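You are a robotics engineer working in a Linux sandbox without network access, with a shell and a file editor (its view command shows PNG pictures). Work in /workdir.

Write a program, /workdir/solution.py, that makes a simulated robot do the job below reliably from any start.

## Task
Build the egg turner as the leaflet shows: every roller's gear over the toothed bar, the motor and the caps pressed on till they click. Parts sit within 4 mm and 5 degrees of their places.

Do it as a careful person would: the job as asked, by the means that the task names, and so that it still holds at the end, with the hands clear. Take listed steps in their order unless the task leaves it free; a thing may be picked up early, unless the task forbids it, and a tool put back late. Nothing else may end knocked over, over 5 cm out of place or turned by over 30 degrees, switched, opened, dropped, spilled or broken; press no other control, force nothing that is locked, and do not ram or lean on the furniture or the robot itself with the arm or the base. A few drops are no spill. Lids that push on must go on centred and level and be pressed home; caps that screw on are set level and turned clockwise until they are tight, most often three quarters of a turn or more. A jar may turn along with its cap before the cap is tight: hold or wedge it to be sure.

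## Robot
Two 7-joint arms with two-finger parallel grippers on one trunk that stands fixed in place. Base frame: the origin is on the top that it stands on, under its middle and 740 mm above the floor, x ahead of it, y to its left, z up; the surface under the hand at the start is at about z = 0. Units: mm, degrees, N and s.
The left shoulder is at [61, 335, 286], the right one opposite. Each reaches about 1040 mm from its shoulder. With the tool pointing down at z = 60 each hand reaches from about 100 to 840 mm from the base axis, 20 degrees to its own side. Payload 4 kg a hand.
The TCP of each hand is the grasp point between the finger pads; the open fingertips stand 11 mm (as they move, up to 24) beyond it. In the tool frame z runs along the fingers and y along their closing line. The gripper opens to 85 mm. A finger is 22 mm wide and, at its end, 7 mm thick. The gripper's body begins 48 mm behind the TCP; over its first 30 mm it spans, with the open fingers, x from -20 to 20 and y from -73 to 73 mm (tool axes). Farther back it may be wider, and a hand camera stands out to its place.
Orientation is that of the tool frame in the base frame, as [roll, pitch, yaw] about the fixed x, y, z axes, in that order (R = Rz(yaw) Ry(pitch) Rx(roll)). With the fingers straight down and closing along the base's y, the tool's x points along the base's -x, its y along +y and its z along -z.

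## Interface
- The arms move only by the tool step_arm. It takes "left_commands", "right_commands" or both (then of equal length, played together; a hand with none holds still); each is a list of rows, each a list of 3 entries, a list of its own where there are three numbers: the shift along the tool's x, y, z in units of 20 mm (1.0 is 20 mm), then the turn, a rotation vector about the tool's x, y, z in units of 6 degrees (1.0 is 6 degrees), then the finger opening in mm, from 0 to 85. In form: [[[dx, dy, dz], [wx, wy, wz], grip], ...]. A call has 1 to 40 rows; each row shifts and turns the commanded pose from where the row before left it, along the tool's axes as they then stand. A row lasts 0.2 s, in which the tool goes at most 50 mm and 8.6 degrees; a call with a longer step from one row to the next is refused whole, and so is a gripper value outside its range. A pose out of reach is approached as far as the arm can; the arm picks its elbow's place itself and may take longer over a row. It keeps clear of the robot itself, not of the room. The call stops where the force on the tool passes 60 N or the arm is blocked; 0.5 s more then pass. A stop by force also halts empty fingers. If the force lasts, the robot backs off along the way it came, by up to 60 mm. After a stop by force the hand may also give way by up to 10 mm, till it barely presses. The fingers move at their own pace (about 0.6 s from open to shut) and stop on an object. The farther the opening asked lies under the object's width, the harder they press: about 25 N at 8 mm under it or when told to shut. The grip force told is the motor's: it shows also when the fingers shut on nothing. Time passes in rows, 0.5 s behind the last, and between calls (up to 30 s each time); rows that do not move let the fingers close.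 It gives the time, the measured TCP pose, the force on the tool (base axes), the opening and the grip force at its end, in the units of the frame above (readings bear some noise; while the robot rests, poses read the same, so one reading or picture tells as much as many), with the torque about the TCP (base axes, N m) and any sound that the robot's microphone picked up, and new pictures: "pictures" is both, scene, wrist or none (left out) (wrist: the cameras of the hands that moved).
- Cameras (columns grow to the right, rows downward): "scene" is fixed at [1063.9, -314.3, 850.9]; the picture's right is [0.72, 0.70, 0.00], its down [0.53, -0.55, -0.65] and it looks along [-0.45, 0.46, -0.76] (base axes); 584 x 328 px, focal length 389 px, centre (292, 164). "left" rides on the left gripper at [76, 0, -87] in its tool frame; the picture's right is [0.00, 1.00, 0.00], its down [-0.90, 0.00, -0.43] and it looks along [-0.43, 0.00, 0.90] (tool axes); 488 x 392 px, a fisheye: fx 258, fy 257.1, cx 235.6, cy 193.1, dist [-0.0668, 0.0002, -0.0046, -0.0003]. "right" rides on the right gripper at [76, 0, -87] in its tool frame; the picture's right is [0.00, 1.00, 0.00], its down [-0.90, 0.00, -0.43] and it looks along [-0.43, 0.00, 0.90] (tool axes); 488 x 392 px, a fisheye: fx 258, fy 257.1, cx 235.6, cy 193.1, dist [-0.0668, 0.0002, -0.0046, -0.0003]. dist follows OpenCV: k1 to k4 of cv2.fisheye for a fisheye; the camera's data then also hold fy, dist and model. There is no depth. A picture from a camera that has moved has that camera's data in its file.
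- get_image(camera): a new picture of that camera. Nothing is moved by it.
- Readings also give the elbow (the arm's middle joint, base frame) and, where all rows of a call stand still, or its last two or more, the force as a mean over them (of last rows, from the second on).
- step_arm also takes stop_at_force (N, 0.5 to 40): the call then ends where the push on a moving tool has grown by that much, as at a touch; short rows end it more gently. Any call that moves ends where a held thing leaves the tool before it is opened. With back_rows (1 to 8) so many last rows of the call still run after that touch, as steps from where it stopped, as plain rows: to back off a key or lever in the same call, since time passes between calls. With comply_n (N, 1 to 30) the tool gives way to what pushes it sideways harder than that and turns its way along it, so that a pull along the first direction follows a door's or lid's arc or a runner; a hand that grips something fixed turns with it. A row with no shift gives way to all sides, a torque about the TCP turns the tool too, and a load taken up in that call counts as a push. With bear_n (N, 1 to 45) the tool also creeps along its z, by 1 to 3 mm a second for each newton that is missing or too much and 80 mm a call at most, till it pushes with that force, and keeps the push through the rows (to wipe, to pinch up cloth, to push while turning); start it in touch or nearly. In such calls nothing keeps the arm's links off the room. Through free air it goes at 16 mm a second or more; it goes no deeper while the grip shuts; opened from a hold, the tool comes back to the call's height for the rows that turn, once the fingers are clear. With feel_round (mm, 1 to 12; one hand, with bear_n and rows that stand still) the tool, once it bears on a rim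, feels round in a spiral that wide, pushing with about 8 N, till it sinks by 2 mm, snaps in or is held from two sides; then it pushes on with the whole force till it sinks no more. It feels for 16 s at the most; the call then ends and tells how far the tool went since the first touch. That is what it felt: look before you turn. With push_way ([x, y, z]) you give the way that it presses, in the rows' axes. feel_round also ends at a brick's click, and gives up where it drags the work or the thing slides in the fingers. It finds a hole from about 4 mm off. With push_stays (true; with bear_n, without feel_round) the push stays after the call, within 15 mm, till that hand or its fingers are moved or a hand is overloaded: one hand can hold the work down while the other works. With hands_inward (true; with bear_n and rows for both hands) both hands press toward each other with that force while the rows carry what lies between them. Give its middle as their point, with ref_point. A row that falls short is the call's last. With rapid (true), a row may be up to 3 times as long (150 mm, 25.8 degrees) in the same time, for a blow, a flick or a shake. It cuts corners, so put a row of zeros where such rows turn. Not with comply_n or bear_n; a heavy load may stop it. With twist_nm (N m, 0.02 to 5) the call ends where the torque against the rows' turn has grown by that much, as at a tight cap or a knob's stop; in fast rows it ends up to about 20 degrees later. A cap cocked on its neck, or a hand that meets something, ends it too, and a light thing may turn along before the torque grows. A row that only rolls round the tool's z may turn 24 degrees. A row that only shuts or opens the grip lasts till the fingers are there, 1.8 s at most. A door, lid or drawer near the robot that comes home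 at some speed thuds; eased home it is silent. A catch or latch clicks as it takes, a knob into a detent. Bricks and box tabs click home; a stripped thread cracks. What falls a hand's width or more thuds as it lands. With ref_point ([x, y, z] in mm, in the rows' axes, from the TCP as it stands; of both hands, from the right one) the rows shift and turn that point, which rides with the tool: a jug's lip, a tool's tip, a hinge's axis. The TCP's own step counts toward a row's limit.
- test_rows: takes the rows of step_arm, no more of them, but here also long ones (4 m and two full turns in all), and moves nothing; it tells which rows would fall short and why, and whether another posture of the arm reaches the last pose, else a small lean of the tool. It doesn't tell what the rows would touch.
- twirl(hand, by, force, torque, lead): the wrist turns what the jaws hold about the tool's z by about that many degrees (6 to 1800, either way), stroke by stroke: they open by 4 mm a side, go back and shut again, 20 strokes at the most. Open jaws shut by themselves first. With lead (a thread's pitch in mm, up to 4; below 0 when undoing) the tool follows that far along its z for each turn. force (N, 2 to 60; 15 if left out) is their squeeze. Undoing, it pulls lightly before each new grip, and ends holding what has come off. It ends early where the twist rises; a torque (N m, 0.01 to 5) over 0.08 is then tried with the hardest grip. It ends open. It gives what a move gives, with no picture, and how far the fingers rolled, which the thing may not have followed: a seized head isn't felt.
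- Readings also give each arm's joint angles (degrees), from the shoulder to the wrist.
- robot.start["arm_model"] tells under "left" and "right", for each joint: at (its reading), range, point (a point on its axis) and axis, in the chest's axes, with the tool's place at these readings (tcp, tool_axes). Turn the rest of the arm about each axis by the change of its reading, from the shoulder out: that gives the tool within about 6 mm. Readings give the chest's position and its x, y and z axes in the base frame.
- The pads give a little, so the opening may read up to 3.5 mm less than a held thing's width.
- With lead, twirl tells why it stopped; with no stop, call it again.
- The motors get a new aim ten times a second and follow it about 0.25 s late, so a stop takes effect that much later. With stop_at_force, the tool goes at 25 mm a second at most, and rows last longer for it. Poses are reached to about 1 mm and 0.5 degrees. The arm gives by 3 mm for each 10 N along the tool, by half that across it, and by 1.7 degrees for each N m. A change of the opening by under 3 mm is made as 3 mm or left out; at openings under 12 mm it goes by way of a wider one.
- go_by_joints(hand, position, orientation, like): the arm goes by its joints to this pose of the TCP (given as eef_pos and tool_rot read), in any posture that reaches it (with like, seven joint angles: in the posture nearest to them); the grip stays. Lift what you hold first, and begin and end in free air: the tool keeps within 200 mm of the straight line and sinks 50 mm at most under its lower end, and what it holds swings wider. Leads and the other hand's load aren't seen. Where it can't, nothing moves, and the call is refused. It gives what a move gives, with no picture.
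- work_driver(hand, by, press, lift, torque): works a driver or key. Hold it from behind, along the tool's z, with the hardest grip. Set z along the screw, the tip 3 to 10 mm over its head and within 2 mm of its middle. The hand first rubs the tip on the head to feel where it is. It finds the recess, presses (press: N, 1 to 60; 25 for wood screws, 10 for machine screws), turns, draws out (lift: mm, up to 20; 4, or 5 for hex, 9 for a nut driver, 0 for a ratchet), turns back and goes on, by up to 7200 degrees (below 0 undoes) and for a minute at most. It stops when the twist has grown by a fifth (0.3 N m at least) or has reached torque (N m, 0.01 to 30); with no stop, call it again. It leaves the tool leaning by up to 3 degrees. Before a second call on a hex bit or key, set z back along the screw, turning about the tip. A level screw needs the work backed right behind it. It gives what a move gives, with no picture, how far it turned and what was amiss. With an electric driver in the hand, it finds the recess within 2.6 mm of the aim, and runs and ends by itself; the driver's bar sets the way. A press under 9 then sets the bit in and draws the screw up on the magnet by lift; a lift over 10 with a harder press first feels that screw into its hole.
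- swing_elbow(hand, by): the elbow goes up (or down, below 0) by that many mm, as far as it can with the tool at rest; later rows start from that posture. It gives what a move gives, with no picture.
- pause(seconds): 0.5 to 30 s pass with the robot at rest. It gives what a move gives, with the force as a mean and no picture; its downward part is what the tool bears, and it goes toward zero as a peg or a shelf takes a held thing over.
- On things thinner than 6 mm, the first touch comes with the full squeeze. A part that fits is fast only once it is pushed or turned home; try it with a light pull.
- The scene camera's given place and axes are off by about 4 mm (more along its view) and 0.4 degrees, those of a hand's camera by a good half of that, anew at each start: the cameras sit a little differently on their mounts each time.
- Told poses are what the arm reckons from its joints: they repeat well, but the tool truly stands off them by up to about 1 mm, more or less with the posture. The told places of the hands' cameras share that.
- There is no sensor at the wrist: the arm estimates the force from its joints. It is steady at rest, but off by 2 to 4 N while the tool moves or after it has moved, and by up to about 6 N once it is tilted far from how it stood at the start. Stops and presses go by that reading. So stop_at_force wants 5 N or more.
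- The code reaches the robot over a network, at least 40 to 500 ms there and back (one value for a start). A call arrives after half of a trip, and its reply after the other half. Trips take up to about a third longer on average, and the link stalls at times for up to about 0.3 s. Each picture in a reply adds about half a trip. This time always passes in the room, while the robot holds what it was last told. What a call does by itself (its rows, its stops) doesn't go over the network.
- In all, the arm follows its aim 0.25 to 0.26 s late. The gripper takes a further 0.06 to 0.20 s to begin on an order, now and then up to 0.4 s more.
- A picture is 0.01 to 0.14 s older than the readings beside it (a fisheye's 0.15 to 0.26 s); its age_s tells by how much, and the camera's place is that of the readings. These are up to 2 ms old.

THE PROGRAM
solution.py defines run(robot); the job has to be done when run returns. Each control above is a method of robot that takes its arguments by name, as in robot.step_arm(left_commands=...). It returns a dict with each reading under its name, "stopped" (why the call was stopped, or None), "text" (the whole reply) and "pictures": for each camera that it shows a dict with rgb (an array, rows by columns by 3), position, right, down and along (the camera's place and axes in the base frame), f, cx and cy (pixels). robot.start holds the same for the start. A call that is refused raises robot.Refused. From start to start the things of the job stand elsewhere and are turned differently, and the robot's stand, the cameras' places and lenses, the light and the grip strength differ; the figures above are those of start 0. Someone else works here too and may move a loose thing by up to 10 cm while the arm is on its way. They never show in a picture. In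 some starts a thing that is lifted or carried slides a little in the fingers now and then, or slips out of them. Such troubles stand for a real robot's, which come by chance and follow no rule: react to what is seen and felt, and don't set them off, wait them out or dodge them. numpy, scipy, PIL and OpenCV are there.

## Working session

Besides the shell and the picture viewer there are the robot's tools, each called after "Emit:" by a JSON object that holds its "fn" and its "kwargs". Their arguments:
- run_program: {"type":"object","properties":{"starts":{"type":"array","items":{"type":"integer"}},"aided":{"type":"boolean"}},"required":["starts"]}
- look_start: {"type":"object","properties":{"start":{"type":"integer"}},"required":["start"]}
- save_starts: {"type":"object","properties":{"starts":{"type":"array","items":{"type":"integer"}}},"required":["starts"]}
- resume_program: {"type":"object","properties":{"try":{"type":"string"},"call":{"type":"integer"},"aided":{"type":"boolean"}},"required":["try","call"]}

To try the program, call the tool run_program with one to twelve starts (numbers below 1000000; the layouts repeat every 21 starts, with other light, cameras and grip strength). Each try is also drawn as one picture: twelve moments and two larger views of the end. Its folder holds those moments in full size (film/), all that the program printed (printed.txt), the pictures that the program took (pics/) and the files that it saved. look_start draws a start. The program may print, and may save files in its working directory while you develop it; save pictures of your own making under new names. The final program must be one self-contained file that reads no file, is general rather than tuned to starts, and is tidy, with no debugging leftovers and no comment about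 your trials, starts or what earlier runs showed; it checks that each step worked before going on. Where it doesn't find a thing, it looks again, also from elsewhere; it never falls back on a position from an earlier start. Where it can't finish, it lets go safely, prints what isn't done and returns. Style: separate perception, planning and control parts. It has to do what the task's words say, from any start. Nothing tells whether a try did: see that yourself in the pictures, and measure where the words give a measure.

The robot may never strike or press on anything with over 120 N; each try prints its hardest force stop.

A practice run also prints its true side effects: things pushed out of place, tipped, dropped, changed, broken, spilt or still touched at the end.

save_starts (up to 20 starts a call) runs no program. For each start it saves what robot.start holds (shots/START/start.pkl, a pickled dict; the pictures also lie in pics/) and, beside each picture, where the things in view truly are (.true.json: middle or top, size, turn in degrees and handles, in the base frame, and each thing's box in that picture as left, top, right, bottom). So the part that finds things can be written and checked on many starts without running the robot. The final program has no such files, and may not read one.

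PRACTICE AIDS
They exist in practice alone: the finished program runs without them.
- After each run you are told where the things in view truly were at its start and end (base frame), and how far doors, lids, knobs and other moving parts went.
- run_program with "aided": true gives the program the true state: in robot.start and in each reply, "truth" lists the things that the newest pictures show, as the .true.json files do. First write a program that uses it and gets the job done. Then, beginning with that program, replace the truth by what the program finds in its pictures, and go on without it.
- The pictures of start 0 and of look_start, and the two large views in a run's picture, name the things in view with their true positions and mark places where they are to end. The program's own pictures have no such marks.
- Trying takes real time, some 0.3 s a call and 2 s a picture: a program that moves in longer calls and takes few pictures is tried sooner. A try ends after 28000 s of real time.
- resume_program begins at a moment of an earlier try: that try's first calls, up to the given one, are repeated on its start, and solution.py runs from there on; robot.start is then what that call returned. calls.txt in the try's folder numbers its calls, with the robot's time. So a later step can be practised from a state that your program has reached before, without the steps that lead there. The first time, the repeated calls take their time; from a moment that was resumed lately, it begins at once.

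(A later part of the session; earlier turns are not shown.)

```bash
cd /workdir; cat src/40_control.py src/28_world.py
```

```text
# ======================================================================================
# Control
# ======================================================================================

STIFFNESS = 2.1                 # of an arm that presses down, in N per mm


class Trouble(Exception):
    """A step didn't go as planned; the job backs off, looks and tries again."""


class Arm:
    """One arm with its gripper and its camera.

    Rows build on the pose last commanded, which the robot doesn't tell. aim is the arm's own
    account of it; each arrival, which scatters a little, corrects that account by a share.
    """

    def __init__(self, robot, side):
        self.robot, self.side = robot, side
        self.grip, self.clicks = 85.0, 0
        self._read(robot.start)
        self._forget_aim()
        picture = robot.start["pictures"][side]
        axes = Rotation.from_matrix(np.transpose([picture[k] for k in ("right", "down", "along")])).as_matrix()
        self.mount, self.gain = inverse(self.pose) @ pose_of(axes, picture["position"]), exposure_gain(picture)

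    def _read(self, reply):
        self.reply = reply
        rotation = Rotation.from_euler("xyz", reply[self.side + "_tool_rot"], degrees=True)
        self.pose = pose_of(rotation.as_matrix(), reply[self.side + "_eef_pos"])
        self.opening = reply[self.side + "_grip_width"]
        self.force = np.asarray(reply[self.side + "_force"], float)
        self.joints = np.asarray(reply[self.side + "_joint angles"], float)
        sounds = [line for line in reply["text"].lower().splitlines() if line.startswith("heard")]
        self.clicks += any(word in line for line in sounds for word in ("click", "snap"))

    def _forget_aim(self):
        self.aim, self.arrivals = self.pose, 0

    def _rows(self, way, pace):
        rows, last = [], self.aim
        for pose in way:
            step = six_of(inverse(last) @ pose)
            count = max(1, int(np.ceil(max(np.linalg.norm(step[:3]) / pace, np.linalg.norm(step[3:]) / 8.4))))
            for k in range(count):
                along = nudge(step * k / count)[:3, :3].T @ step[:3]
                rows.append([(along / count / 20).tolist(), (step[3:] / count / 6).tolist(), self.grip])
            last = pose
        return rows

    def move(self, *way, grip=None, still=0, pace=48.0, **options):
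        """Go through the poses in straight lines. Tells why the robot stopped, if it did."""
        self.grip = self.grip if grip is None else float(np.clip(grip, 0, 85))
        rows = self._rows(way, pace) + [[[0, 0, 0], [0, 0, 0], self.grip]] * still
        self.aim = way[-1] if way else self.aim
        while rows:
            batch, rows = rows[:40], rows[40:]
            wanted = {k: v for k, v in options.items() if k != "pictures" or not rows}
            try:
                self._read(self.robot.step_arm(**{self.side + "_commands": batch}, **wanted))
            except self.robot.Refused as refusal:
                self._forget_aim()
                raise Trouble(f"the {self.side} arm refused a move: {refusal}") from refusal
            if self.reply["stopped"]:
                self._forget_aim()
                return self.reply["stopped"]
        return None

    def miss(self, goal):
        """How far the tool is from a goal; a degree counts as two millimetres."""
        return float(np.linalg.norm(six_of(inverse(goal) @ self.pose) * (1, 1, 1, 2, 2, 2)))

    def go(self, *way, **options):
        """A move through free air, which has to arrive."""
        stopped = self.move(*way, **options)
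        if way and not stopped and self.miss(way[-1]) > 4:
            self._forget_aim()
            stopped = self.move(way[-1], **options)
        if stopped or (way and self.miss(way[-1]) > 6):
            self._forget_aim()
            raise Trouble(f"the {self.side} arm didn't arrive: {stopped or 'it fell short'}")
        if way:
            self.arrivals += 1
            self.aim = self.aim @ nudge(max(0.25, 1 / self.arrivals) * six_of(inverse(self.aim) @ self.pose))

    def travel(self, goal, **options):
        """Up, across at a clear height and down again."""
        start, end = raised(self.pose), raised(goal)
        way = [start, start] if start[2, 3] > self.pose[2, 3] + 1 else []
        way += route(self.side, start, end)
        self.go(*way, *([end, goal] if end[2, 3] > goal[2, 3] + 1 else []), **options)

    def withdraw(self, back):
        """Draw the fingers back in the tool's own axes, and go aside."""
        self.move(self.pose @ back, pace=8)
        self.travel(self.park_pose)

    def view(self):
        return View(self.reply["pictures"][self.side], self.pose, self.mount, self.opening, self.gain)

    def look(self, goal=None, direct=False, **options):
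        """Come to rest, at a goal if there is one, and take a picture."""
        if goal is None or direct:
            self.go(*([] if goal is None else [goal]), still=3, pictures="wrist", **options)
        else:
            self.travel(goal, still=3, pictures="wrist", **options)
        return self.view()

    def unwind(self):
        """Go aside by the joints, into the plain posture with the elbow up; failing that, by rows."""
        goal = self.park_pose
        sign, outward = (-1 if self.side == "left" else 1), bearing(self.side, goal)
        like = [sign * outward, 25, 0, 90, 0, 65, sign * wrap(yaw_of(goal) - outward)]
        orientation = Rotation.from_matrix(goal[:3, :3]).as_euler("xyz", degrees=True)
        self.go(raised(self.pose, 230))
        try:
            self._read(self.robot.go_by_joints(hand=self.side, position=goal[:3, 3].tolist(),
                                               orientation=orientation.tolist(), like=like))
            self._forget_aim()
        except self.robot.Refused:
            self.travel(goal)

    @property
    def park_pose(self):
        return hand_pose((480, 480 if self.side == "left" else -480, 280), 0)

    def feel(self, goal, force=6.0, pace=4.0, **options):
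        """Move slowly toward a goal till something is touched. Tells how far over the goal it ended."""
        self.move(goal, stop_at_force=force, pace=pace, still=1, **options)
        return self.pose[2, 3] - goal[2, 3]

    def press(self, forces, **options):
        """Bear down with one force after the other till a click is heard; then ease off."""
        clicks = self.clicks
        for force in forces:
            stopped = self.move(still=8, bear_n=force, push_way=(-self.pose[2, :3]).tolist(), **options)
            if stopped or self.clicks > clicks:
                break
        self._forget_aim()
        self.move(shift(z=max(0.0, self.force[2] - 3) / STIFFNESS) @ self.pose, pace=5)
        self._forget_aim()


# ======================================================================================
# Perception: what is where
# ======================================================================================

@dataclasses.dataclass(eq=False)
class Thing:
    kind: Kind
    pose: np.ndarray            # in the base frame; once fitted, in the frame's own coordinates
    seat: np.ndarray = None     # the place in the frame that it fills
    disturbed: bool = False     # whether the robot has had it in hand, so that it comes next
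    covered: float = np.inf     # where along its length the other hand holds it
    tried: tuple = ()           # poses in which a hand has failed to take it
    descents: int = 0           # how often it has been lowered toward a seat


class World:
    """The board, the frame, the loose parts and the parts that sit in the frame."""

    def __init__(self):
        self.board = self.frame = None
        self.loose, self.fitted = [], []

    @property
    def level(self):
        """The height of the board's top."""
        return BOARD_THICKNESS if self.frame is None else self.frame[2, 3] - 1.0

    def area(self, place=None, radius=np.inf):
        """The x and y spans in which parts may lie, or their share near a place."""
        spans = np.array(WORK_AREA, float) if self.board is None else self.board[:2, 3:] + BOARD_SURROUNDS
        if place is not None:
            spans = np.clip(np.add.outer(place[:2], (-radius, radius)), spans[:, :1], spans[:, 1:])
        return spans

    def spare(self, kind):
        return [thing for thing in self.loose if thing.kind is kind]

    def in_frame(self, kind):
        return [thing for thing in self.fitted if thing.kind is kind]

    def fit(self, thing, seat):
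        self.loose.remove(thing)
        self.fitted.append(thing)
        thing.pose = thing.seat = seat

    def unfit(self, thing, pose):
        self.fitted.remove(thing)
        self.loose.append(thing)
        thing.pose, thing.seat = pose, None

    def scene(self, without=None, kind=None):
        """The shapes and poses of what stands on the board, or of one kind of it."""
        things = [(t, t.pose) for t in self.loose] + [(t, self.frame @ t.pose) for t in self.fitted]
        scene = [(t.kind.shape, pose) for t, pose in things if t is not without and kind in (None, t.kind)]
        if kind is None and self.frame is not None and without is not FRAME:
            scene.append((FRAME.shape, self.frame))
        if kind is None and self.board is not None:
            scene.append((RESTS, self.board))
        return scene

    def obstacles(self, without=None):
        table = (TABLE_SHAPE, shift(z=self.level - BOARD_THICKNESS))
        return self.scene(without) + [(BOARD.shape, self.board), table]

    def ground(self, places, without=None):
        """The height of whatever lies at these (x, y) places."""
        obstacles, down = self.obstacles(without), np.array([[0.0, 0.0, -1.0]])
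        return np.array([200 - min(shape.cast(pose, np.r_[place[:2], 200], down)[0] for shape, pose in obstacles)
                         for place in places])


def colours(views, pose, points):
    """The colours that the views show at some points of a thing."""
    points = apply(pose, points)
    return np.vstack([view.sample(view.rgb, view.project(points[view.shows(points)])) for view in views])


def brightness(views, pose, points):
    """The mean brightness at some points of a thing; nan if no view shows them."""
    seen = colours(views, pose, points)
    return seen.mean() if len(seen) else np.nan


def gear_first(views, pose):
    """Of a roller's two ways round, the one whose gear looks the more like dark grey and the less like wood."""
    def warmth(candidate):
        seen = colours(views, candidate, [(x, y, 11.5) for x in (65, 67, 69) for y in (-4, 0, 4)])
        return np.median(seen.mean(1) + 3 * tint("orange", seen)) if len(seen) else np.nan

    other = pose @ flat(-10.5, 0, 0, 180)
    return other if warmth(other) < warmth(pose) else pose


def closed_end_first(views, pose):
    """Of a lying cap's two ways round, the one that has the groove under its head."""
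    def groove(candidate):
        angles = np.radians(np.arange(-40, 41, 10))
        rings = [[(-8.2 * np.cos(a), 8.2 * np.sin(a), z) for a in angles] for z in (1.3, 3.3, 5.0)]
        before, middle, head = (np.log(brightness(views, candidate, ring) + 10) for ring in rings)
        return before + head - 2 * middle

    other = pose @ turn("x", 180)
    return other if groove(other) > groove(pose) else pose


def hole_up(views, pose):
    """Whether a standing cap shows its hole."""
    rings = [[(*(radius * heading(a)), 7.5) for a in range(0, 360, 30)] for radius in (1.5, 5.5)]
    return brightness(views, pose, rings[0]) < 0.6 * brightness(views, pose, rings[1])


def resting(world, kind, pose, eye, without):
    """The pose moved along the line of sight to where it would lie on what is below it."""
    length = kind.shape.high[0] if kind not in (CAP, MOTOR) else 0.0
    along = np.linspace(-length, length, 27 if length else 1)
    lowest = -apply(pose_of(pose[:3, :3], (0, 0, 0)), kind.shape.corners)[:, 2].min()
    sight, pitch = (pose[:3, 3] - eye) / (pose[2, 3] - eye[2]), 0.0
    for _ in range(2):
        ground = world.ground(apply(pose, np.outer(along, (1, 0, 0))), without)
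        pitches = np.linspace(-20, 20, 81) if length else np.zeros(1)
        heights = (ground + np.outer(np.tan(np.radians(pitches)), along)).max(1) + 1e-3 * np.abs(pitches)
        pitch = pitches[heights.argmin()]
        pose = shift(*(sight * (heights.min() + lowest - pose[2, 3]))) @ pose
    return pose @ nudge(np.r_[0, 0, 0, pitch * np.cross(pose[2, :3], (1, 0, 0))])


def best_of(fits):
    return max(fits, key=lambda fit: fit.score)


def fit_cap(views, world, place, without=None):
    """Fit a cap near a place: standing, upside down or lying, on each level that it may rest on there.

    The lying shape has more freedom to suit the edges, so the standing one gets a head start.
    """
    def merit(fit):
        return (fit.support + 0.05 * (tilt_of(fit.pose) < 45)) * min(1.0, fit.seen / 20)

    scene, eye, fits = world.scene(without), views[-1].eye, []
    sight, reaches = (place - eye) / (place[2] - eye[2]), (5, 3, 2, 1.5)
    ring = [place[:2] + radius * heading(angle) for radius in (3, 8) for angle in range(0, 360, 60)]
    grounds = np.sort(world.ground(ring, without))
    for ground in grounds[np.diff(grounds, prepend=-np.inf) > 3]:
        upright, flat_out = (place + sight * (ground + rise - place[2]) for rise in (CAP.height, 8.3))
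        fits.append(fit_outline(views, CAP, flat(*upright), (5, 5, 1, 0.01, 0.01, 0.01), scene, reaches))
        fits += [fit_outline(views, CAP, flat(*flat_out, yaw) @ turn("y", 90), (1, 5, 5, 15, 0.01, 0.01),
                             scene, reaches) for yaw in range(0, 180, 30)]
    fit = max(fits, key=merit)
    if tilt_of(fit.pose) > 45:
        return dataclasses.replace(fit, pose=closed_end_first(views, fit.pose))
    return dataclasses.replace(fit, pose=fit.pose @ turn("y", 180 * hole_up(views, fit.pose)))


def as_it_lies(pose, slack):
    """A slack along, across and up, and in roll, pitch and yaw, put into the axes of a part that may be on its side."""
    return np.take(slack, (0, 2, 1, 3, 5, 4)) if on_side(pose) else slack


def fit_loose(views, world, kind, guesses, without=None, tilting=3.0):
    """The best fit of a loose part, begun from each guess. A level fit is preferred."""
    if kind is CAP:
        return best_of([fit_cap(views, world, guess[:3, 3], without) for guess in guesses])
    slack = (6, 6, 2, 8, 8, 8) if kind is MOTOR else (10, 10, 4, 3 if on_side(guesses[0]) else 0.1, tilting, 5)
    reaches = (5, 4, 3, 2, 1.5) if kind is MOTOR else (8, 5, 3, 2, 1.5)
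    scene = world.scene(without)
    fit = best_of([fit_outline(views, kind, guess, as_it_lies(guess, slack), scene, reaches) for guess in guesses])
    level = flat(*fit.pose[:3, 3], yaw_of(fit.pose)) @ turn("x", 90 * round(fit.pose[2, 1]))
    if np.linalg.norm(six_of(inverse(level) @ fit.pose)) < (8 if on_side(level) else 6):
        level = fit_outline(views, kind, level, as_it_lies(level, (3, 3, 3, 0.01, 0.01, 3)), scene, (3, 2, 1.5))
        fit = level if level.support > fit.support - 0.06 else fit
    return dataclasses.replace(fit, pose=gear_first(views, fit.pose)) if kind is ROLLER else fit


def convincing(fit):
    return fit.support > 0.55 and fit.seen >= 20


def certain(fit):
    return convincing(fit) and fit.support > 0.7 and fit.ends >= 0.4


def clear_cut(fit):
    return certain(fit) and fit.support > 0.85 and fit.ends > 0.7


def candidates(views, world, kind, count, area, without, roll, hidden):
    """Fits at the likeliest places for parts of a kind, leaving out what the hidden things cover."""
    if kind is CAP:
        groups = [[flat(*place)] for place, _ in cap_guesses(views, world.level, count + 3, area, hidden)]
    elif kind is MOTOR:
        groups = motor_guesses(views, world.level, 2 if roll else 3, area, hidden, roll)
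    else:
        groups = oblong_guesses(views, kind, world.level, count + 2, area, hidden, roll)
    for guesses in groups:
        eye = min((view.eye for view in views), key=lambda e: np.linalg.norm(e - guesses[0][:3, 3]))
        near = [view for view in views if np.linalg.norm((view.eye - guesses[0][:3, 3])[:2]) < 0.9 * view.eye[2]]
        fit = fit_loose(near or views, world, kind, guesses, without, tilting=0.3)
        if not clear_cut(fit) and kind is not CAP and not (roll and kind is MOTOR):
            lowered = [resting(world, kind, guess, eye, without) for guess in guesses]
            fit = best_of([fit, fit_loose(near or views, world, kind, lowered, without)])
        if roll and convincing(fit):
            fit = best_of([fit, fit_loose(near or views, world, kind, ways_round(kind, fit.pose), without)])
        in_the_open = clearance(apply(fit.pose, [kind.middle]), world.scene(without)) > 0
        if in_the_open and (certain(fit) if roll else convincing(fit)):
            yield fit


def search(views, world, kind, count, area, without=None):
    """Fits of up to count parts of a kind that aren't yet known, the best first.

    Each round has a roll and the things whose places are left out. Later rounds seek what is still missing.
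    """
    known, same = world.scene(without), world.scene(without, kind)
    rounds = {CAP: [(0, known)], MOTOR: [(0, known), (20, known)]}.get(
        kind, [(0, same), (0, known)] + [(90, same), (90, known)] * kind.topples)
    found = []
    for roll, hidden in rounds:
        fits, found = [*found, *candidates(views, world, kind, count, area, without, roll, hidden)], []
        for fit in sorted(fits, key=lambda fit: -fit.score):
            others = [pose for _, pose in same] + [other.pose for other in found]
            if all(np.linalg.norm(fit.pose[:3, 3] - pose[:3, 3]) > 12 for pose in others):
                found.append(fit)
        if sum(map(clear_cut, found)) >= count:
            break
    return found[:count]


def refind(views, world, thing):
    """A loose part's fit where it was last seen, or near there; None if the views don't show it."""
    fit = fit_loose(views, world, thing.kind, [thing.pose], thing)
    if clear_cut(fit) or (certain(fit) and not thing.kind.topples):
        return fit
    area = world.area(thing.pose[:3, 3], 130 + thing.kind.shape.high[0])
    fit = best_of([fit] + search(views, world, thing.kind, 1, area, thing))
    return fit if convincing(fit) else None


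def confirm(views, last, world, thing):
    """A part's pose from all the views, if the last of them still shows it there; else None."""
    slack = as_it_lies(thing.pose, (2, 2, 1, 0.01, 0.01, 0.01 if thing.kind is CAP else 1))
    scene = world.scene(thing)
    if fit_outline([last], thing.kind, thing.pose, slack, scene, (4, 2, 1.5)).score < 0.55:
        return None
    return fit_outline(views + [last], thing.kind, thing.pose, slack, scene, (3, 2, 1.5)).pose


def fallen(world, thing):
    """Where a part that has left the hand may have come to lie."""
    pose = flat(*thing.pose[:3, 3], yaw_of(thing.pose))
    return resting(world, thing.kind, pose, pose[:3, 3] + (0, 0, 100), thing)


def fit_seated(views, world, thing):
    """The fit of a part that should sit in the frame, but may have stayed high at one end or at both."""
    slack = (1, 1, 1.5, 0.01, 0.01, 0.01) if thing.kind is CAP else (2, 1, 2, 0.01, 1, 0.5)
    return fit_outline(views, thing.kind, world.frame @ thing.pose, slack, world.scene(thing), (5, 3, 2, 1.5))


def fit_slider(views, world, thing):
    """The fit of a part that can only have slid along its length."""
    guesses = [world.frame @ thing.pose @ shift(x=x) for x in (0, -5, 5)]
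    return best_of([fit_outline(views, thing.kind, guess, (4, 0.5, 0.3, 0.01, 0.01, 0.2), world.scene(thing),
                                (4, 2, 1.5)) for guess in guesses])


def sits(world, thing, fit):
    """Whether a fit shows a part in its seat."""
    shifts = end_shifts(thing.kind, fit.pose, world.frame @ thing.seat)
    return convincing(fit) and max(np.hypot(*shifts.T[:2]).max(), np.abs(shifts[:, 2]).max()) < thing.kind.play


def slid_along(world, thing, fit):
    """A fitted part's pose in the frame, with the shift along the frame that a fit shows."""
    return shift(x=(inverse(world.frame) @ fit.pose)[0, 3] - thing.seat[0, 3]) @ thing.seat


def end_shifts(kind, pose, seat):
    ends = [(x, 0, 0) for x in (kind.shape.low[0], kind.shape.high[0])]
    return apply(pose, ends) - apply(seat, ends)


def offset(kind, pose, seat):
    """How far the worse end of a part is from where it belongs."""
    return float(np.linalg.norm(end_shifts(kind, pose, seat), axis=1).max())


def overhang(kind, pose, seat):
    """How far the higher end of a part is over its seat."""
    return float(end_shifts(kind, pose, seat)[:, 2].max())


def frames_under_keepers(views, world):
    """Where the frame may stand, going by the keeper strips that hide its long walls."""
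    seats = [thing.seat for thing in world.in_frame(KEEPER)]
    if not seats:
        return []
    strips = oblong_guesses(views, KEEPER, world.frame[2, 3] + seats[0][2, 3] - KEEPER.height, 2, WORK_AREA, ())
    return [strip @ turn("z", yaw) @ inverse(seat) for strip, in strips for yaw in (0, 180) for seat in seats]


def find_base(views, world, kind):
    """The pose of the frame or of the board, or None."""
    last = world.frame if kind is FRAME else world.board
    guesses = [] if last is None else [last]
    guesses += itertools.chain(*oblong_guesses(views, kind, world.level, 1, WORK_AREA, ()))
    guesses += frames_under_keepers(views, world) if kind is FRAME else []
    slack = (15, 15, 3 if kind is FRAME else 0.01, 0.01, 0.01, 5)
    fits = []
    for guess in guesses:
        fitted = [(thing.kind.shape, guess @ thing.pose) for thing in world.fitted]
        fits.append(fit_outline(views, kind, guess, slack, fitted if kind is FRAME else world.scene(),
                                (12, 8, 5, 3, 2, 1.5)))
    return best_of(fits).pose if fits and convincing(best_of(fits)) else None


def track_frame(views, world, held):
    """The frame's fit near where it stood."""
    return fit_outline(views, FRAME, world.frame, (3, 3, 0.3, 0.01, 0.01, 1.5), world.scene(FRAME) + held,
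                       (6, 4, 2, 1.5))


def fit_held(view, kind, expected, scene):
    """How a part sits between the pads, and whether it has slid there: they leave it free in their plane.

    How wide a long part looks depends on what is behind it, so its ends have the say.
    """
    sideways, upright = (int(np.argmax(np.abs(expected[row, :3]))) for row in (1, 2))
    slack = np.array([1.2, 1.2, 1.2, 0.2, 0.2, 0.2])
    slack[upright], slack[sideways], slack[3 + sideways] = 0.8, 0.3, 0.8
    flanks, pitching = (1.0, 1.0) if kind in (CAP, MOTOR) else (0.1, 3.0)
    if kind is CAP:
        kind = dataclasses.replace(kind, layers=((kind.shape, "any"),), contrast=15)
    kind = dataclasses.replace(kind, tolerance=1.2)
    fit, slid = fit_outline([view], kind, view.hand @ expected, slack, scene, (6, 4, 3, 2, 1.5), flanks), False
    if fit.support < 0.8 or fit.ends < 0.6:
        slack[:3], slack[sideways], slack[3 + sideways] = 3.0, 0.3, pitching
        pitches = (0,) if fit.support > 0.6 else (0, -8, 8, -20, 20)
        slides = [shift(z=20) @ turn("y", pitch) @ shift(x, 0, z - 20) @ expected
                  for pitch in pitches for x, z in ((0, 0), (0, 5), (-7, 0), (7, 0))]
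        wide = best_of([fit_outline([view], kind, view.hand @ pose, slack, scene, flanks=flanks) for pose in slides])
        if wide.score > fit.score + 0.15:
            fit, slid = wide, True
    return dataclasses.replace(fit, pose=inverse(view.hand) @ fit.pose), slid
```

```bash
cd /workdir; cat src/25_find.py src/20_see.py; cat dev/ed.py dev/hook.py
```

```text
# ======================================================================================
# Perception: finding things
# ======================================================================================

WORK_AREA = ((385, 880), (-420, 700))
BOARD_SURROUNDS = ((-180, 215), (-530, 530))    # from the board's middle; along x from the leaflet to the table's edge


class TopMap:
    """The views' pixels laid on a level plane: rows run along x and columns along y."""

    def __init__(self, views, z, cell, area=WORK_AREA, hidden=()):
        self.cell, self.z, self.origin = cell, z, np.array([area[0][0], area[1][0]], float)
        x, y = np.meshgrid(*(np.arange(low, high, cell) for low, high in area), indexing="ij")
        points = np.stack([x, y, np.full(x.shape, z)], -1).reshape(-1, 3)
        rgb, best = np.zeros((len(points), 3), np.float32), np.zeros(len(points))
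        self.eyes = np.zeros((len(points), 3))
        for view in views:
            sight = points - view.eye
            sharpness = -sight[:, 2] / (sight * sight).sum(1)
            take = np.nonzero(sharpness > best)[0]
            take = take[view.shows(points[take], hidden, slack=-1000)]
            rgb[take] = view.sample(view.rgb, view.project(points[take]))
            best[take], self.eyes[take] = sharpness[take], view.eye
        self.rgb, self.seen = rgb.reshape(*x.shape, 3), (best > 0).reshape(x.shape)
        self.eyes = self.eyes.reshape(*x.shape, 3)

    def place(self, row, column):
        return np.r_[self.origin + self.cell * np.array([row, column]), self.z]

    def blurred(self, image, radius):
        return cv2.GaussianBlur(image.astype(np.float32), (0, 0), radius / self.cell)

    def moved(self, image, offset):
        """The image as read at an offset (mm) from each cell."""
        move = np.float32([[1, 0, -offset[1] / self.cell], [0, 1, -offset[0] / self.cell]])
        return cv2.warpAffine(image, move, image.shape[::-1], borderMode=cv2.BORDER_REPLICATE)

    def spots(self, image, radius, ring, rank=0):
        """How much a round spot is brighter than its ring, leaving out the rank brightest parts of that."""
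        soft = self.blurred(image, radius / 2)
        around = [self.moved(soft, ring * heading(angle)) for angle in range(0, 360, 30)]
        return soft - np.sort(around, axis=0)[-1 - rank]

    def peaks(self, score, spacing, count):
        """The best places of a score that lie apart, with their cells."""
        score, found = np.where(self.seen, score, -np.inf), []
        rows, columns = np.indices(score.shape)
        while len(found) < count and score.max() > 0:
            cell = np.unravel_index(score.argmax(), score.shape)
            found.append((self.place(*cell), cell))
            score[np.hypot(rows - cell[0], columns - cell[1]) < spacing / self.cell] = -np.inf
        return found


def heading(angle):
    return np.array([np.cos(np.radians(angle)), np.sin(np.radians(angle))])


def hue_within(rgb, hues):
    hue = cv2.cvtColor(np.atleast_3d(rgb).astype(np.float32), cv2.COLOR_RGB2HSV)[..., 0]
    return np.abs(wrap(hue - np.mean(hues))) < (hues[1] - hues[0]) / 2


def rectangle_scores(top, image, length, width, yaws):
    """For each cell: how well a rectangle there stands out from a band around it, and at which yaw."""
    rows, columns = image.shape
    span = int(np.hypot(rows, columns)) + 2
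    layers = np.dstack([image * top.seen, top.seen]).astype(np.float32)
    best, best_yaw = np.zeros(image.shape, np.float32), np.zeros(image.shape)
    band = np.clip(width, 6, 12)

    def total(turned, grow):
        size = [2 * int(round(max(0, side / 2 + grow) / top.cell)) + 1 for side in (width, length)]
        return cv2.boxFilter(turned, -1, size, normalize=False, borderType=cv2.BORDER_CONSTANT), np.prod(size)

    for yaw in yaws:
        matrix = cv2.getRotationMatrix2D((columns / 2, rows / 2), -yaw, 1)
        matrix[:, 2] += (span - columns) / 2, (span - rows) / 2
        turned = cv2.warpAffine(layers, matrix, (span, span))
        inside, cells = total(turned, 0)
        outside = total(turned, band + 2)[0] - total(turned, 2)[0]
        if width > 4 * band:
            core, core_cells = total(turned, -band)
            inside, cells = inside - core, cells - core_cells
        score = inside[..., 0] / (inside[..., 1] + 1) - outside[..., 0] / (outside[..., 1] + 1)
        score *= np.clip(inside[..., 1] / cells, 0, 1) ** (3 if width > 4 * band else 0.5)
        score = cv2.warpAffine(score, matrix, (columns, rows), flags=cv2.WARP_INVERSE_MAP | cv2.INTER_LINEAR)
        best_yaw[score > best], best = yaw, np.maximum(best, score)
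    return best, best_yaw


def ways_round(kind, pose):
    """The poses that put an oblong thing's body in the same place as this one."""
    turns = itertools.product((0,) if kind.reversible else (0, 180), (0, 180) if on_side(pose) else (0,))
    return [pose @ flat(*kind.middle, yaw) @ turn("x", roll) @ shift(*-kind.middle) for yaw, roll in turns]


def oblong_guesses(views, kind, board_z, count, area, same, roll=0):
    """Poses where an oblong thing may lie, from its colour alone; roll is its turn about its length."""
    length, width, _ = np.ptp(apply(turn("x", roll), kind.body), axis=0)
    top = TopMap(views, board_z + kind.height + kind.middle[2], 4 if width > 50 else 2.5, area, same)
    image = tint(kind.colour, top.rgb, even=kind is not DRIVE_ARM)      # the board has that one's hue, but darker
    if kind.hues:
        image = np.maximum(image, 0) * hue_within(top.rgb, kind.hues)
    yaws = np.arange(-20, 21, 1.0) if kind is BOARD else np.arange(-90, 90, 2.0 if length > 200 else 3.0)
    score, yaw = rectangle_scores(top, image, length, max(width, 7), yaws)
    guesses = []
    for _ in range(count):
        for place, cell in top.peaks(score, 1, 1):
            centre = flat(*place, yaw[cell])
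            guesses.append(ways_round(kind, centre @ turn("x", roll) @ shift(*-kind.middle)))
            cells = np.stack(np.indices(score.shape), -1) * top.cell + top.origin
            local = (cells - place[:2]) @ centre[:2, :2]
            score[(np.abs(local) < (0.8 * length, width / 2 + 12)).all(-1)] = 0
    return guesses


def motor_guesses(views, board_z, count, area, scene, lean=0):
    """Poses where a brass spot stands between two dark screws; with a lean, as if one edge were propped up."""
    top = TopMap(views, board_z + MOTOR_TOP, 1.0, area, scene)
    brass = top.spots(tint("yellow", top.rgb), 3.5, 13) * (top.blurred(top.seen, 5) > 0.9)
    brass = cv2.dilate(np.maximum(brass, 0), cv2.getStructuringElement(cv2.MORPH_ELLIPSE, (17, 17)))
    light = top.rgb.mean(-1) + 30
    screw = cv2.dilate(np.maximum(top.spots(-np.log(light), 2, 4.5, rank=4), 0), np.ones((3, 3)))
    yaws = np.arange(-90, 90, 3)
    offsets = [apply(turn("z", yaw), SCREWS[0])[:2] for yaw in yaws]
    pairs = np.array([top.blurred(np.minimum(top.moved(screw, o), top.moved(screw, -o)), 1) for o in offsets])
    leans = [nudge(np.r_[0, 0, 8, lean * heading(way), 0]) for way in range(0, 360, 60)] if lean else [np.eye(4)]
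    return [[flat(*place, yaws[pairs[:, cell[0], cell[1]].argmax()]) @ leaning @ flat(0, 0, -MOTOR_TOP, yaw)
             for leaning in leans for yaw in (0, 45, 90, 135)]
            for place, cell in top.peaks(brass * (pairs.max(0) + 0.1), 25, count)]


def cap_guesses(views, board_z, count, area, scene):
    """Places of small dark things, sharply edged all round, that belong to no known thing."""
    found = []
    for view in views:
        near = [(max(low, middle - 220), min(high, middle + 220)) for (low, high), middle in zip(area, view.eye)]
        if min(high - low for low, high in near) < 30:
            continue
        top = TopMap([view], board_z + 7, 1.0, near, scene)
        clear = cv2.erode(top.seen.astype(np.float32), np.ones((7, 7)))
        light = top.blurred(np.log(np.maximum(-tint("soot", top.rgb), 0) + 40), 0.8)
        steps = []
        for angle in np.arange(0, 360, 22.5):
            way = heading(angle)
            rise = (top.moved(light, 1.8 * way) - top.moved(light, -1.8 * way)) * clear
            steps.append(np.max([top.moved(rise, radius * way) for radius in (7.5, 9, 10.5, 12)], axis=0))
        score = np.sort(steps, axis=0)[3:8].mean(0) * clear
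        found += [(place, float(score[cell])) for place, cell in top.peaks(top.blurred(score, 1), 15, count)]
    kept = []
    for place, score in sorted(found, key=lambda item: -item[1]):
        if all(np.linalg.norm(place - other) > 15 for other, _ in kept):
            kept.append((place, score))
    return kept[:count]


# ======================================================================================
# Perception: pictures, and fitting a shape's outline to them
# ======================================================================================

TONE_OFFSET = 14.0              # with it added, an sRGB value grows in proportion with a change of exposure


def exposure_gain(picture):
    """The gain that brings a dim camera's pictures up to the usual brightness."""
    light = np.percentile(np.mean(picture["rgb"], axis=-1), 95)
    return float(np.clip((200 + TONE_OFFSET) / (light + TONE_OFFSET), 1, 6))


def tint(name, rgb, even=False):
    """A picture that is bright where the named colour is; even takes the shading out of it."""
    red, green, blue = np.moveaxis(rgb, -1, 0)
    if name == "white":
        return np.minimum(np.minimum(red, green), blue)
    if name == "dark":
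        return -(red + green + blue) / 3
    if name == "soot":
        return -rgb.max(-1) - np.maximum(red - blue, 0)
    if name == "any":
        return rgb
    value = {"yellow": (red + green) / 2 - blue, "red": red - green, "orange": red - blue,
             "blue": blue - red, "green": green - red}[name]
    return value * 200 / (rgb.max(-1) + 40) if even else value


class View:
    """One picture of a hand's fisheye camera, with the pose that the hand had."""

    def __init__(self, picture, hand, mount, opening, gain):
        self.rgb = (np.asarray(picture["rgb"], np.float32)[..., :3] + TONE_OFFSET) * gain - TONE_OFFSET
        self.focal = np.array([picture["f"], picture.get("fy", picture["f"])])
        self.centre = np.array([picture["cx"], picture["cy"]])
        self.dist = np.asarray(picture.get("dist", np.zeros(4)), float)
        self.hand, self.mount = hand, mount
        self.gripper = gripper_shape(int(np.clip(round(opening), 0, 85)))
        self._tints = {}

    @property
    def camera(self):
        return self.hand @ self.mount

    @property
    def eye(self):
        return self.camera[:3, 3]

    def tint(self, name, even=False):
        if (name, even) not in self._tints:
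            self._tints[name, even] = np.atleast_3d(tint(name, self.rgb, even))
        return self._tints[name, even]

    def _stretch(self, angle):
        return np.polyval(np.r_[self.dist[::-1], 1.0], angle * angle)

    def project(self, points, camera=None):
        local = apply(inverse(self.camera if camera is None else camera), points)
        radius = np.linalg.norm(local[..., :2], axis=-1) + 1e-9
        angle = np.minimum(np.arctan2(radius, local[..., 2]), 1.45)
        return self.centre + self.focal * local[..., :2] * (angle * self._stretch(angle) / radius)[..., None]

    def rays(self, pixels):
        offset = (np.asarray(pixels, float) - self.centre) / self.focal
        radius = np.linalg.norm(offset, axis=-1) + 1e-9
        angle = radius
        for _ in range(8):
            angle = np.minimum(radius / self._stretch(angle), 1.45)
        local = np.concatenate([offset * (np.sin(angle) / radius)[..., None], np.cos(angle)[..., None]], -1)
        return local @ self.camera[:3, :3].T

    def inside(self, pixels, margin=4):
        size = np.array(self.rgb.shape[1::-1])
        return ((pixels >= margin) & (pixels < size - margin)).all(-1) & (
            np.linalg.norm(pixels - self.centre, axis=-1) < 0.9 * self.focal[0])

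    def nearest(self, rays, scene):
        """How far each ray gets before the hand or a thing of the scene stops it (None: nothing does)."""
        if scene is None:
            return np.full(len(rays), np.inf)
        depth = self.gripper.cast(self.hand, self.eye, rays)
        for shape, pose in scene:
            depth = np.minimum(depth, shape.cast(pose, self.eye, rays))
        return depth

    def shows(self, points, scene=(), slack=1.0):
        sight = points - self.eye
        distance = np.linalg.norm(sight, axis=-1)
        seen = self.inside(self.project(points))
        seen[seen] = self.nearest((sight / distance[:, None])[seen], scene) > distance[seen] - slack
        return seen

    def sample(self, image, pixels):
        places = [pixels[..., 1], pixels[..., 0]]
        return np.stack([map_coordinates(image[..., c], places, order=1, mode="nearest")
                         for c in range(image.shape[2])], -1)


def outline(view, shape, pose, scene, clearing=2.5):
    """Which edge points of a shape the view shows on its outline, with their pixels and outward normals."""
    facing = np.einsum("nkj,nj->nk", shape.normals, apply(inverse(pose), view.eye) - shape.points) > 0
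    rim = np.nonzero(facing[:, 0] != facing[:, 1])[0]
    points = apply(pose, shape.points[rim])
    pixels = view.project(points)
    along, outward = (view.project(points + 0.1 * d @ pose[:3, :3].T) - pixels
                      for d in (shape.tangents[rim], shape.normals[rim].sum(1)))
    length = np.linalg.norm(along, axis=1)
    normals = along[:, ::-1] * (1, -1) / (length[:, None] + 1e-12)
    normals *= np.sign((normals * outward).sum(1))[:, None]
    keep = view.inside(pixels) & (length > 0.015)
    rim, points, pixels, normals = rim[keep], points[keep], pixels[keep], normals[keep]
    distance = np.linalg.norm(points - view.eye, axis=1)
    keep = np.ones(len(rim), bool)
    for offset in (0.3, clearing, -0.3, -clearing):
        rays = view.rays(pixels[keep] + offset * normals[keep])
        own, other = shape.cast(pose, view.eye, rays, coloured_only=offset > 0), view.nearest(rays, scene)
        if offset > 0:
            keep[keep] = (other > distance[keep] - 2) & (own >= other)
        else:
            keep[keep] = (other > np.minimum(own, distance[keep]) - 2) & (own > distance[keep] - 2 + 10 * offset)
    return rim[keep], pixels[keep], normals[keep]


def find_edges(view, image, pixels, normals, reach):
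    """Along each normal: how far off the strongest edge lies, and how strong it is."""
    steps = np.arange(-reach - 1, reach + 1.01, 0.25)
    line = pixels[:, None] + normals[:, None] * steps[:, None]
    across = normals[:, None, ::-1] * (1, -1)
    profile = np.mean([view.sample(image, line + k * across) for k in (-1, 0, 1)], axis=0)
    fall = profile[:, :-6] - profile[:, 6:]
    fall = fall[..., 0] if image.shape[2] == 1 else np.linalg.norm(fall, axis=2)
    best, rows = fall[:, 1:-1].argmax(1) + 1, np.arange(len(pixels))
    before, peak, after = (fall[rows, best + k] for k in (-1, 0, 1))
    offset = steps[3:-3][best] + 0.25 * np.clip((after - before) / (4 * peak - 2 * (before + after) + 1e-9), -1, 1)
    return offset, np.where((peak >= before) & (peak >= after), peak, 0.0)


@dataclasses.dataclass
class Marks:
    points: np.ndarray          # on a shape's outline, in its own coordinates
    edges: np.ndarray           # the pixels of the edges next to them
    normals: np.ndarray
    found: np.ndarray           # whether that edge is strong enough to count
    across: np.ndarray          # whether the outline runs across the shape's length there


def edge_marks(view, kind, pose, scene, reach):
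    marks = []
    for shape, colour in kind.layers:
        rim, pixels, normals = outline(view, shape, pose, scene)
        offset, strength = find_edges(view, view.tint(colour, even=reach > 2), pixels, normals, reach)
        marks.append((shape.points[rim], pixels + normals * offset[:, None], normals,
                      strength > kind.contrast, np.abs(shape.tangents[rim, 0]) < 0.5))
    return Marks(*(np.concatenate(column) for column in zip(*marks)))


def edge_misses(view, marks, pose, mount):
    misses = ((marks.edges - view.project(apply(pose, marks.points), view.hand @ mount)) * marks.normals).sum(1)
    return misses[marks.found]


def adjust(misses, state, slack, reach, trust=1.0):
    """One robust least-squares step toward the state that makes the misses small."""
    miss = misses(state)
    slope = np.column_stack([(miss - misses(state + step)) / 0.01 for step in 0.01 * np.eye(len(state))])
    change = np.zeros(len(state))
    for scale in np.geomspace(reach, max(0.4, reach / 5), 6):
        weight = trust / (1 + ((miss - slope @ change) / scale) ** 2)
        normal = slope.T @ (slope * weight[:, None]) + np.diag(slack ** -2.0)
        change = np.linalg.solve(normal, slope.T @ (weight * miss) - state / slack ** 2)
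    return state + change


@dataclasses.dataclass
class Fit:
    pose: np.ndarray
    seen: int = 0               # how many outline points were expected in the pictures
    support: float = 0.0        # the share of them that the pictures bear out
    ends: float = 0.0           # that share among the points at the shape's ends

    @property
    def score(self):
        return (self.support + 0.3 * self.ends) * min(1.0, self.seen / 20)


def fit_outline(views, kind, guess, slack, scene=(), reaches=(8, 5, 3, 2, 1.5), flanks=1.0):
    """Move a shape till its outline lies on the edges in the views.

    slack tells how far the guess may be off: three shifts and three turns in the shape's axes.
    flanks is the weight of a point on the shape's long sides against one on its ends.
    The state's last entry is the blur's share: how much wider than its shape a thing looks.
    """
    slack, state = np.r_[slack, 0.3], np.zeros(7)
    for reach in reaches:
        marks = [edge_marks(view, kind, guess @ nudge(state), scene, reach) for view in views]
        found, across = np.concatenate([m.found for m in marks]), np.concatenate([m.across for m in marks])
        if found.sum() < 8:
            return Fit(guess @ nudge(state), len(found))

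        def misses(x):
            pose = guess @ nudge(x)
            return np.concatenate([edge_misses(v, m, pose, v.mount) for v, m in zip(views, marks)]) - x[6]

        state = adjust(misses, state, slack, reach, np.where(across, 1.0, flanks)[found])
    miss = np.full(len(found), np.inf)
    miss[found] = np.abs(misses(state))
    ends = np.mean(miss[across] < 1.5 * kind.tolerance) if across.sum() > 1 else 0.5
    return Fit(guess @ nudge(state), len(found), float(np.mean(miss < kind.tolerance)), float(ends))


def fit_mount(views, frame):
    """Fit the camera's seat on its hand, and the frame's pose, to the frame and the open pads."""
    slack = np.array([20, 20, 5, 0.05, 0.05, 10, 0.3, 3, 3, 5, 0.5, 0.5, 0.5, 0.3])
    told, state = views[0].mount, np.zeros(len(slack))
    for reach in (10, 6, 4, 3, 2, 1.5):
        frame_marks = [edge_marks(view, FRAME, frame @ nudge(state), (), reach) for view in views]
        pad_marks = [edge_marks(view, OPEN_PADS, view.hand, None, reach) for view in views]

        def misses(x):
            pose, mount = frame @ nudge(x), told @ nudge(x[7:])
            return np.concatenate(
                [edge_misses(v, m, pose, mount) - x[6] for v, m in zip(views, frame_marks)]
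                + [edge_misses(v, m, v.hand, mount) - x[13] for v, m in zip(views, pad_marks)])

        state = adjust(misses, state, slack, reach)
        for view in views:
            view.mount = told @ nudge(state[7:])
    return told @ nudge(state[7:]), frame @ nudge(state)


import glob
def sub(a,b):
    hits=[f for f in sorted(glob.glob('/workdir/src/*.py'))+['/workdir/dev/hook.py'] if a in open(f).read()]
    assert len(hits)==1 and open(hits[0]).read().count(a)==1,(hits,a)
    s=open(hits[0]).read();open(hits[0],'w').write(s.replace(a,b))
def between(a,b,new):
    hits=[f for f in sorted(glob.glob('/workdir/src/*.py')) if a in open(f).read()]
    assert len(hits)==1,(hits,a)
    s=open(hits[0]).read();i=s.index(a);j=s.index(b,i+1) if b else len(s)
    open(hits[0],'w').write(s[:i]+new+s[j:])


# ---- dev logging ----
import pickle as _pk, traceback as _tb, time as _tm, sys as _sys, io as _io
_LOG=dict(views=[],calls=[],truth=[],events=[])
_view=Arm.view;_read=Arm._read;_run=run;_J=[None]
def _state():
    j=_J[0]
    if j is None: return None
    w=j.world
    return dict(frame=w.frame,board=w.board,loose=[(t.kind.name,t.pose) for t in w.loose],fitted=[(t.kind.name,t.pose) for t in w.fitted],held=j.held and j.held.kind.name,hold=j.hold)
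def _v(s):
    v=_view(s);p=s.reply['pictures'][s.side];f=_sys._getframe(2);who=[]
    while f and len(who)<3:
        if not f.f_code.co_name.startswith('<'): who.append(f.f_code.co_name)
        f=f.f_back
    _LOG['views'].append(dict(side=s.side,hand=s.pose,mount=s.mount,w=s.opening,pic={k:x for k,x in p.items() if k!='rgb'},png=cv2.imencode('.png',np.asarray(p['rgb']))[1],who=who,state=_state(),call=len(_LOG['calls']),truth=s.reply.get('truth')))
    return v
def _r(s,r):
    _read(s,r)
    if r is not s.robot.start: _LOG['calls'].append(dict(side=s.side,t=r['time'],pose=s.pose,aim=getattr(s,'_goal',None),w=s.opening,f=s.force,q=s.joints,stopped=r['stopped'],text=r['text'],who=_sys._getframe(3).f_code.co_name+'<'+_sys._getframe(4).f_code.co_name))
_mv=Arm.move
def _m(s,*way,**k):
    s._goal=way[-1] if way else s.pose
    return _mv(s,*way,**k)
Arm.move=_m;Arm.view=_v;Arm._read=_r
_init=Job.__init__
def _i(s,robot): _init(s,robot);_J[0]=s
Job.__init__=_i
def _wrap(name):
    f=getattr(Job,name)
    def g(s,*a,**k):
        m=a[0] if a else None
        d='%s %s cost %.1f %s'%(m.side,m.thing.kind.name,m.grasp.cost,np.round(m.thing.pose[:3,3])) if isinstance(m,Move) else ''
        print('[c%d v%d t%.0f] %s %s'%(len(_LOG['calls']),len(_LOG['views']),_LOG['calls'][-1]['t'] if _LOG['calls'] else 0,name,d))
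        return f(s,*a,**k)
    setattr(Job,name,g)
for _n in ('pick','set_down','hand_over','survey','recover'):
    if hasattr(Job,_n): _wrap(_n)
def note(*a):
    print('  '+' '.join('%.2f/%.2f/%d'%(x.support,x.ends,x.seen) if isinstance(x,Fit) else '%.1f'%x if isinstance(x,float) else str(x) for x in a))
def run(robot):
    np.set_printoptions(precision=1,suppress=True,linewidth=170);t=_tm.process_time()
    try: _run(robot)
    except Exception: _tb.print_exc(file=_sys.stdout)
    _LOG['end']=_state();_pk.dump(_LOG,open('log.pkl','wb'));print('cpu %.0f'%(_tm.process_time()-t));print(' '*2000)
```

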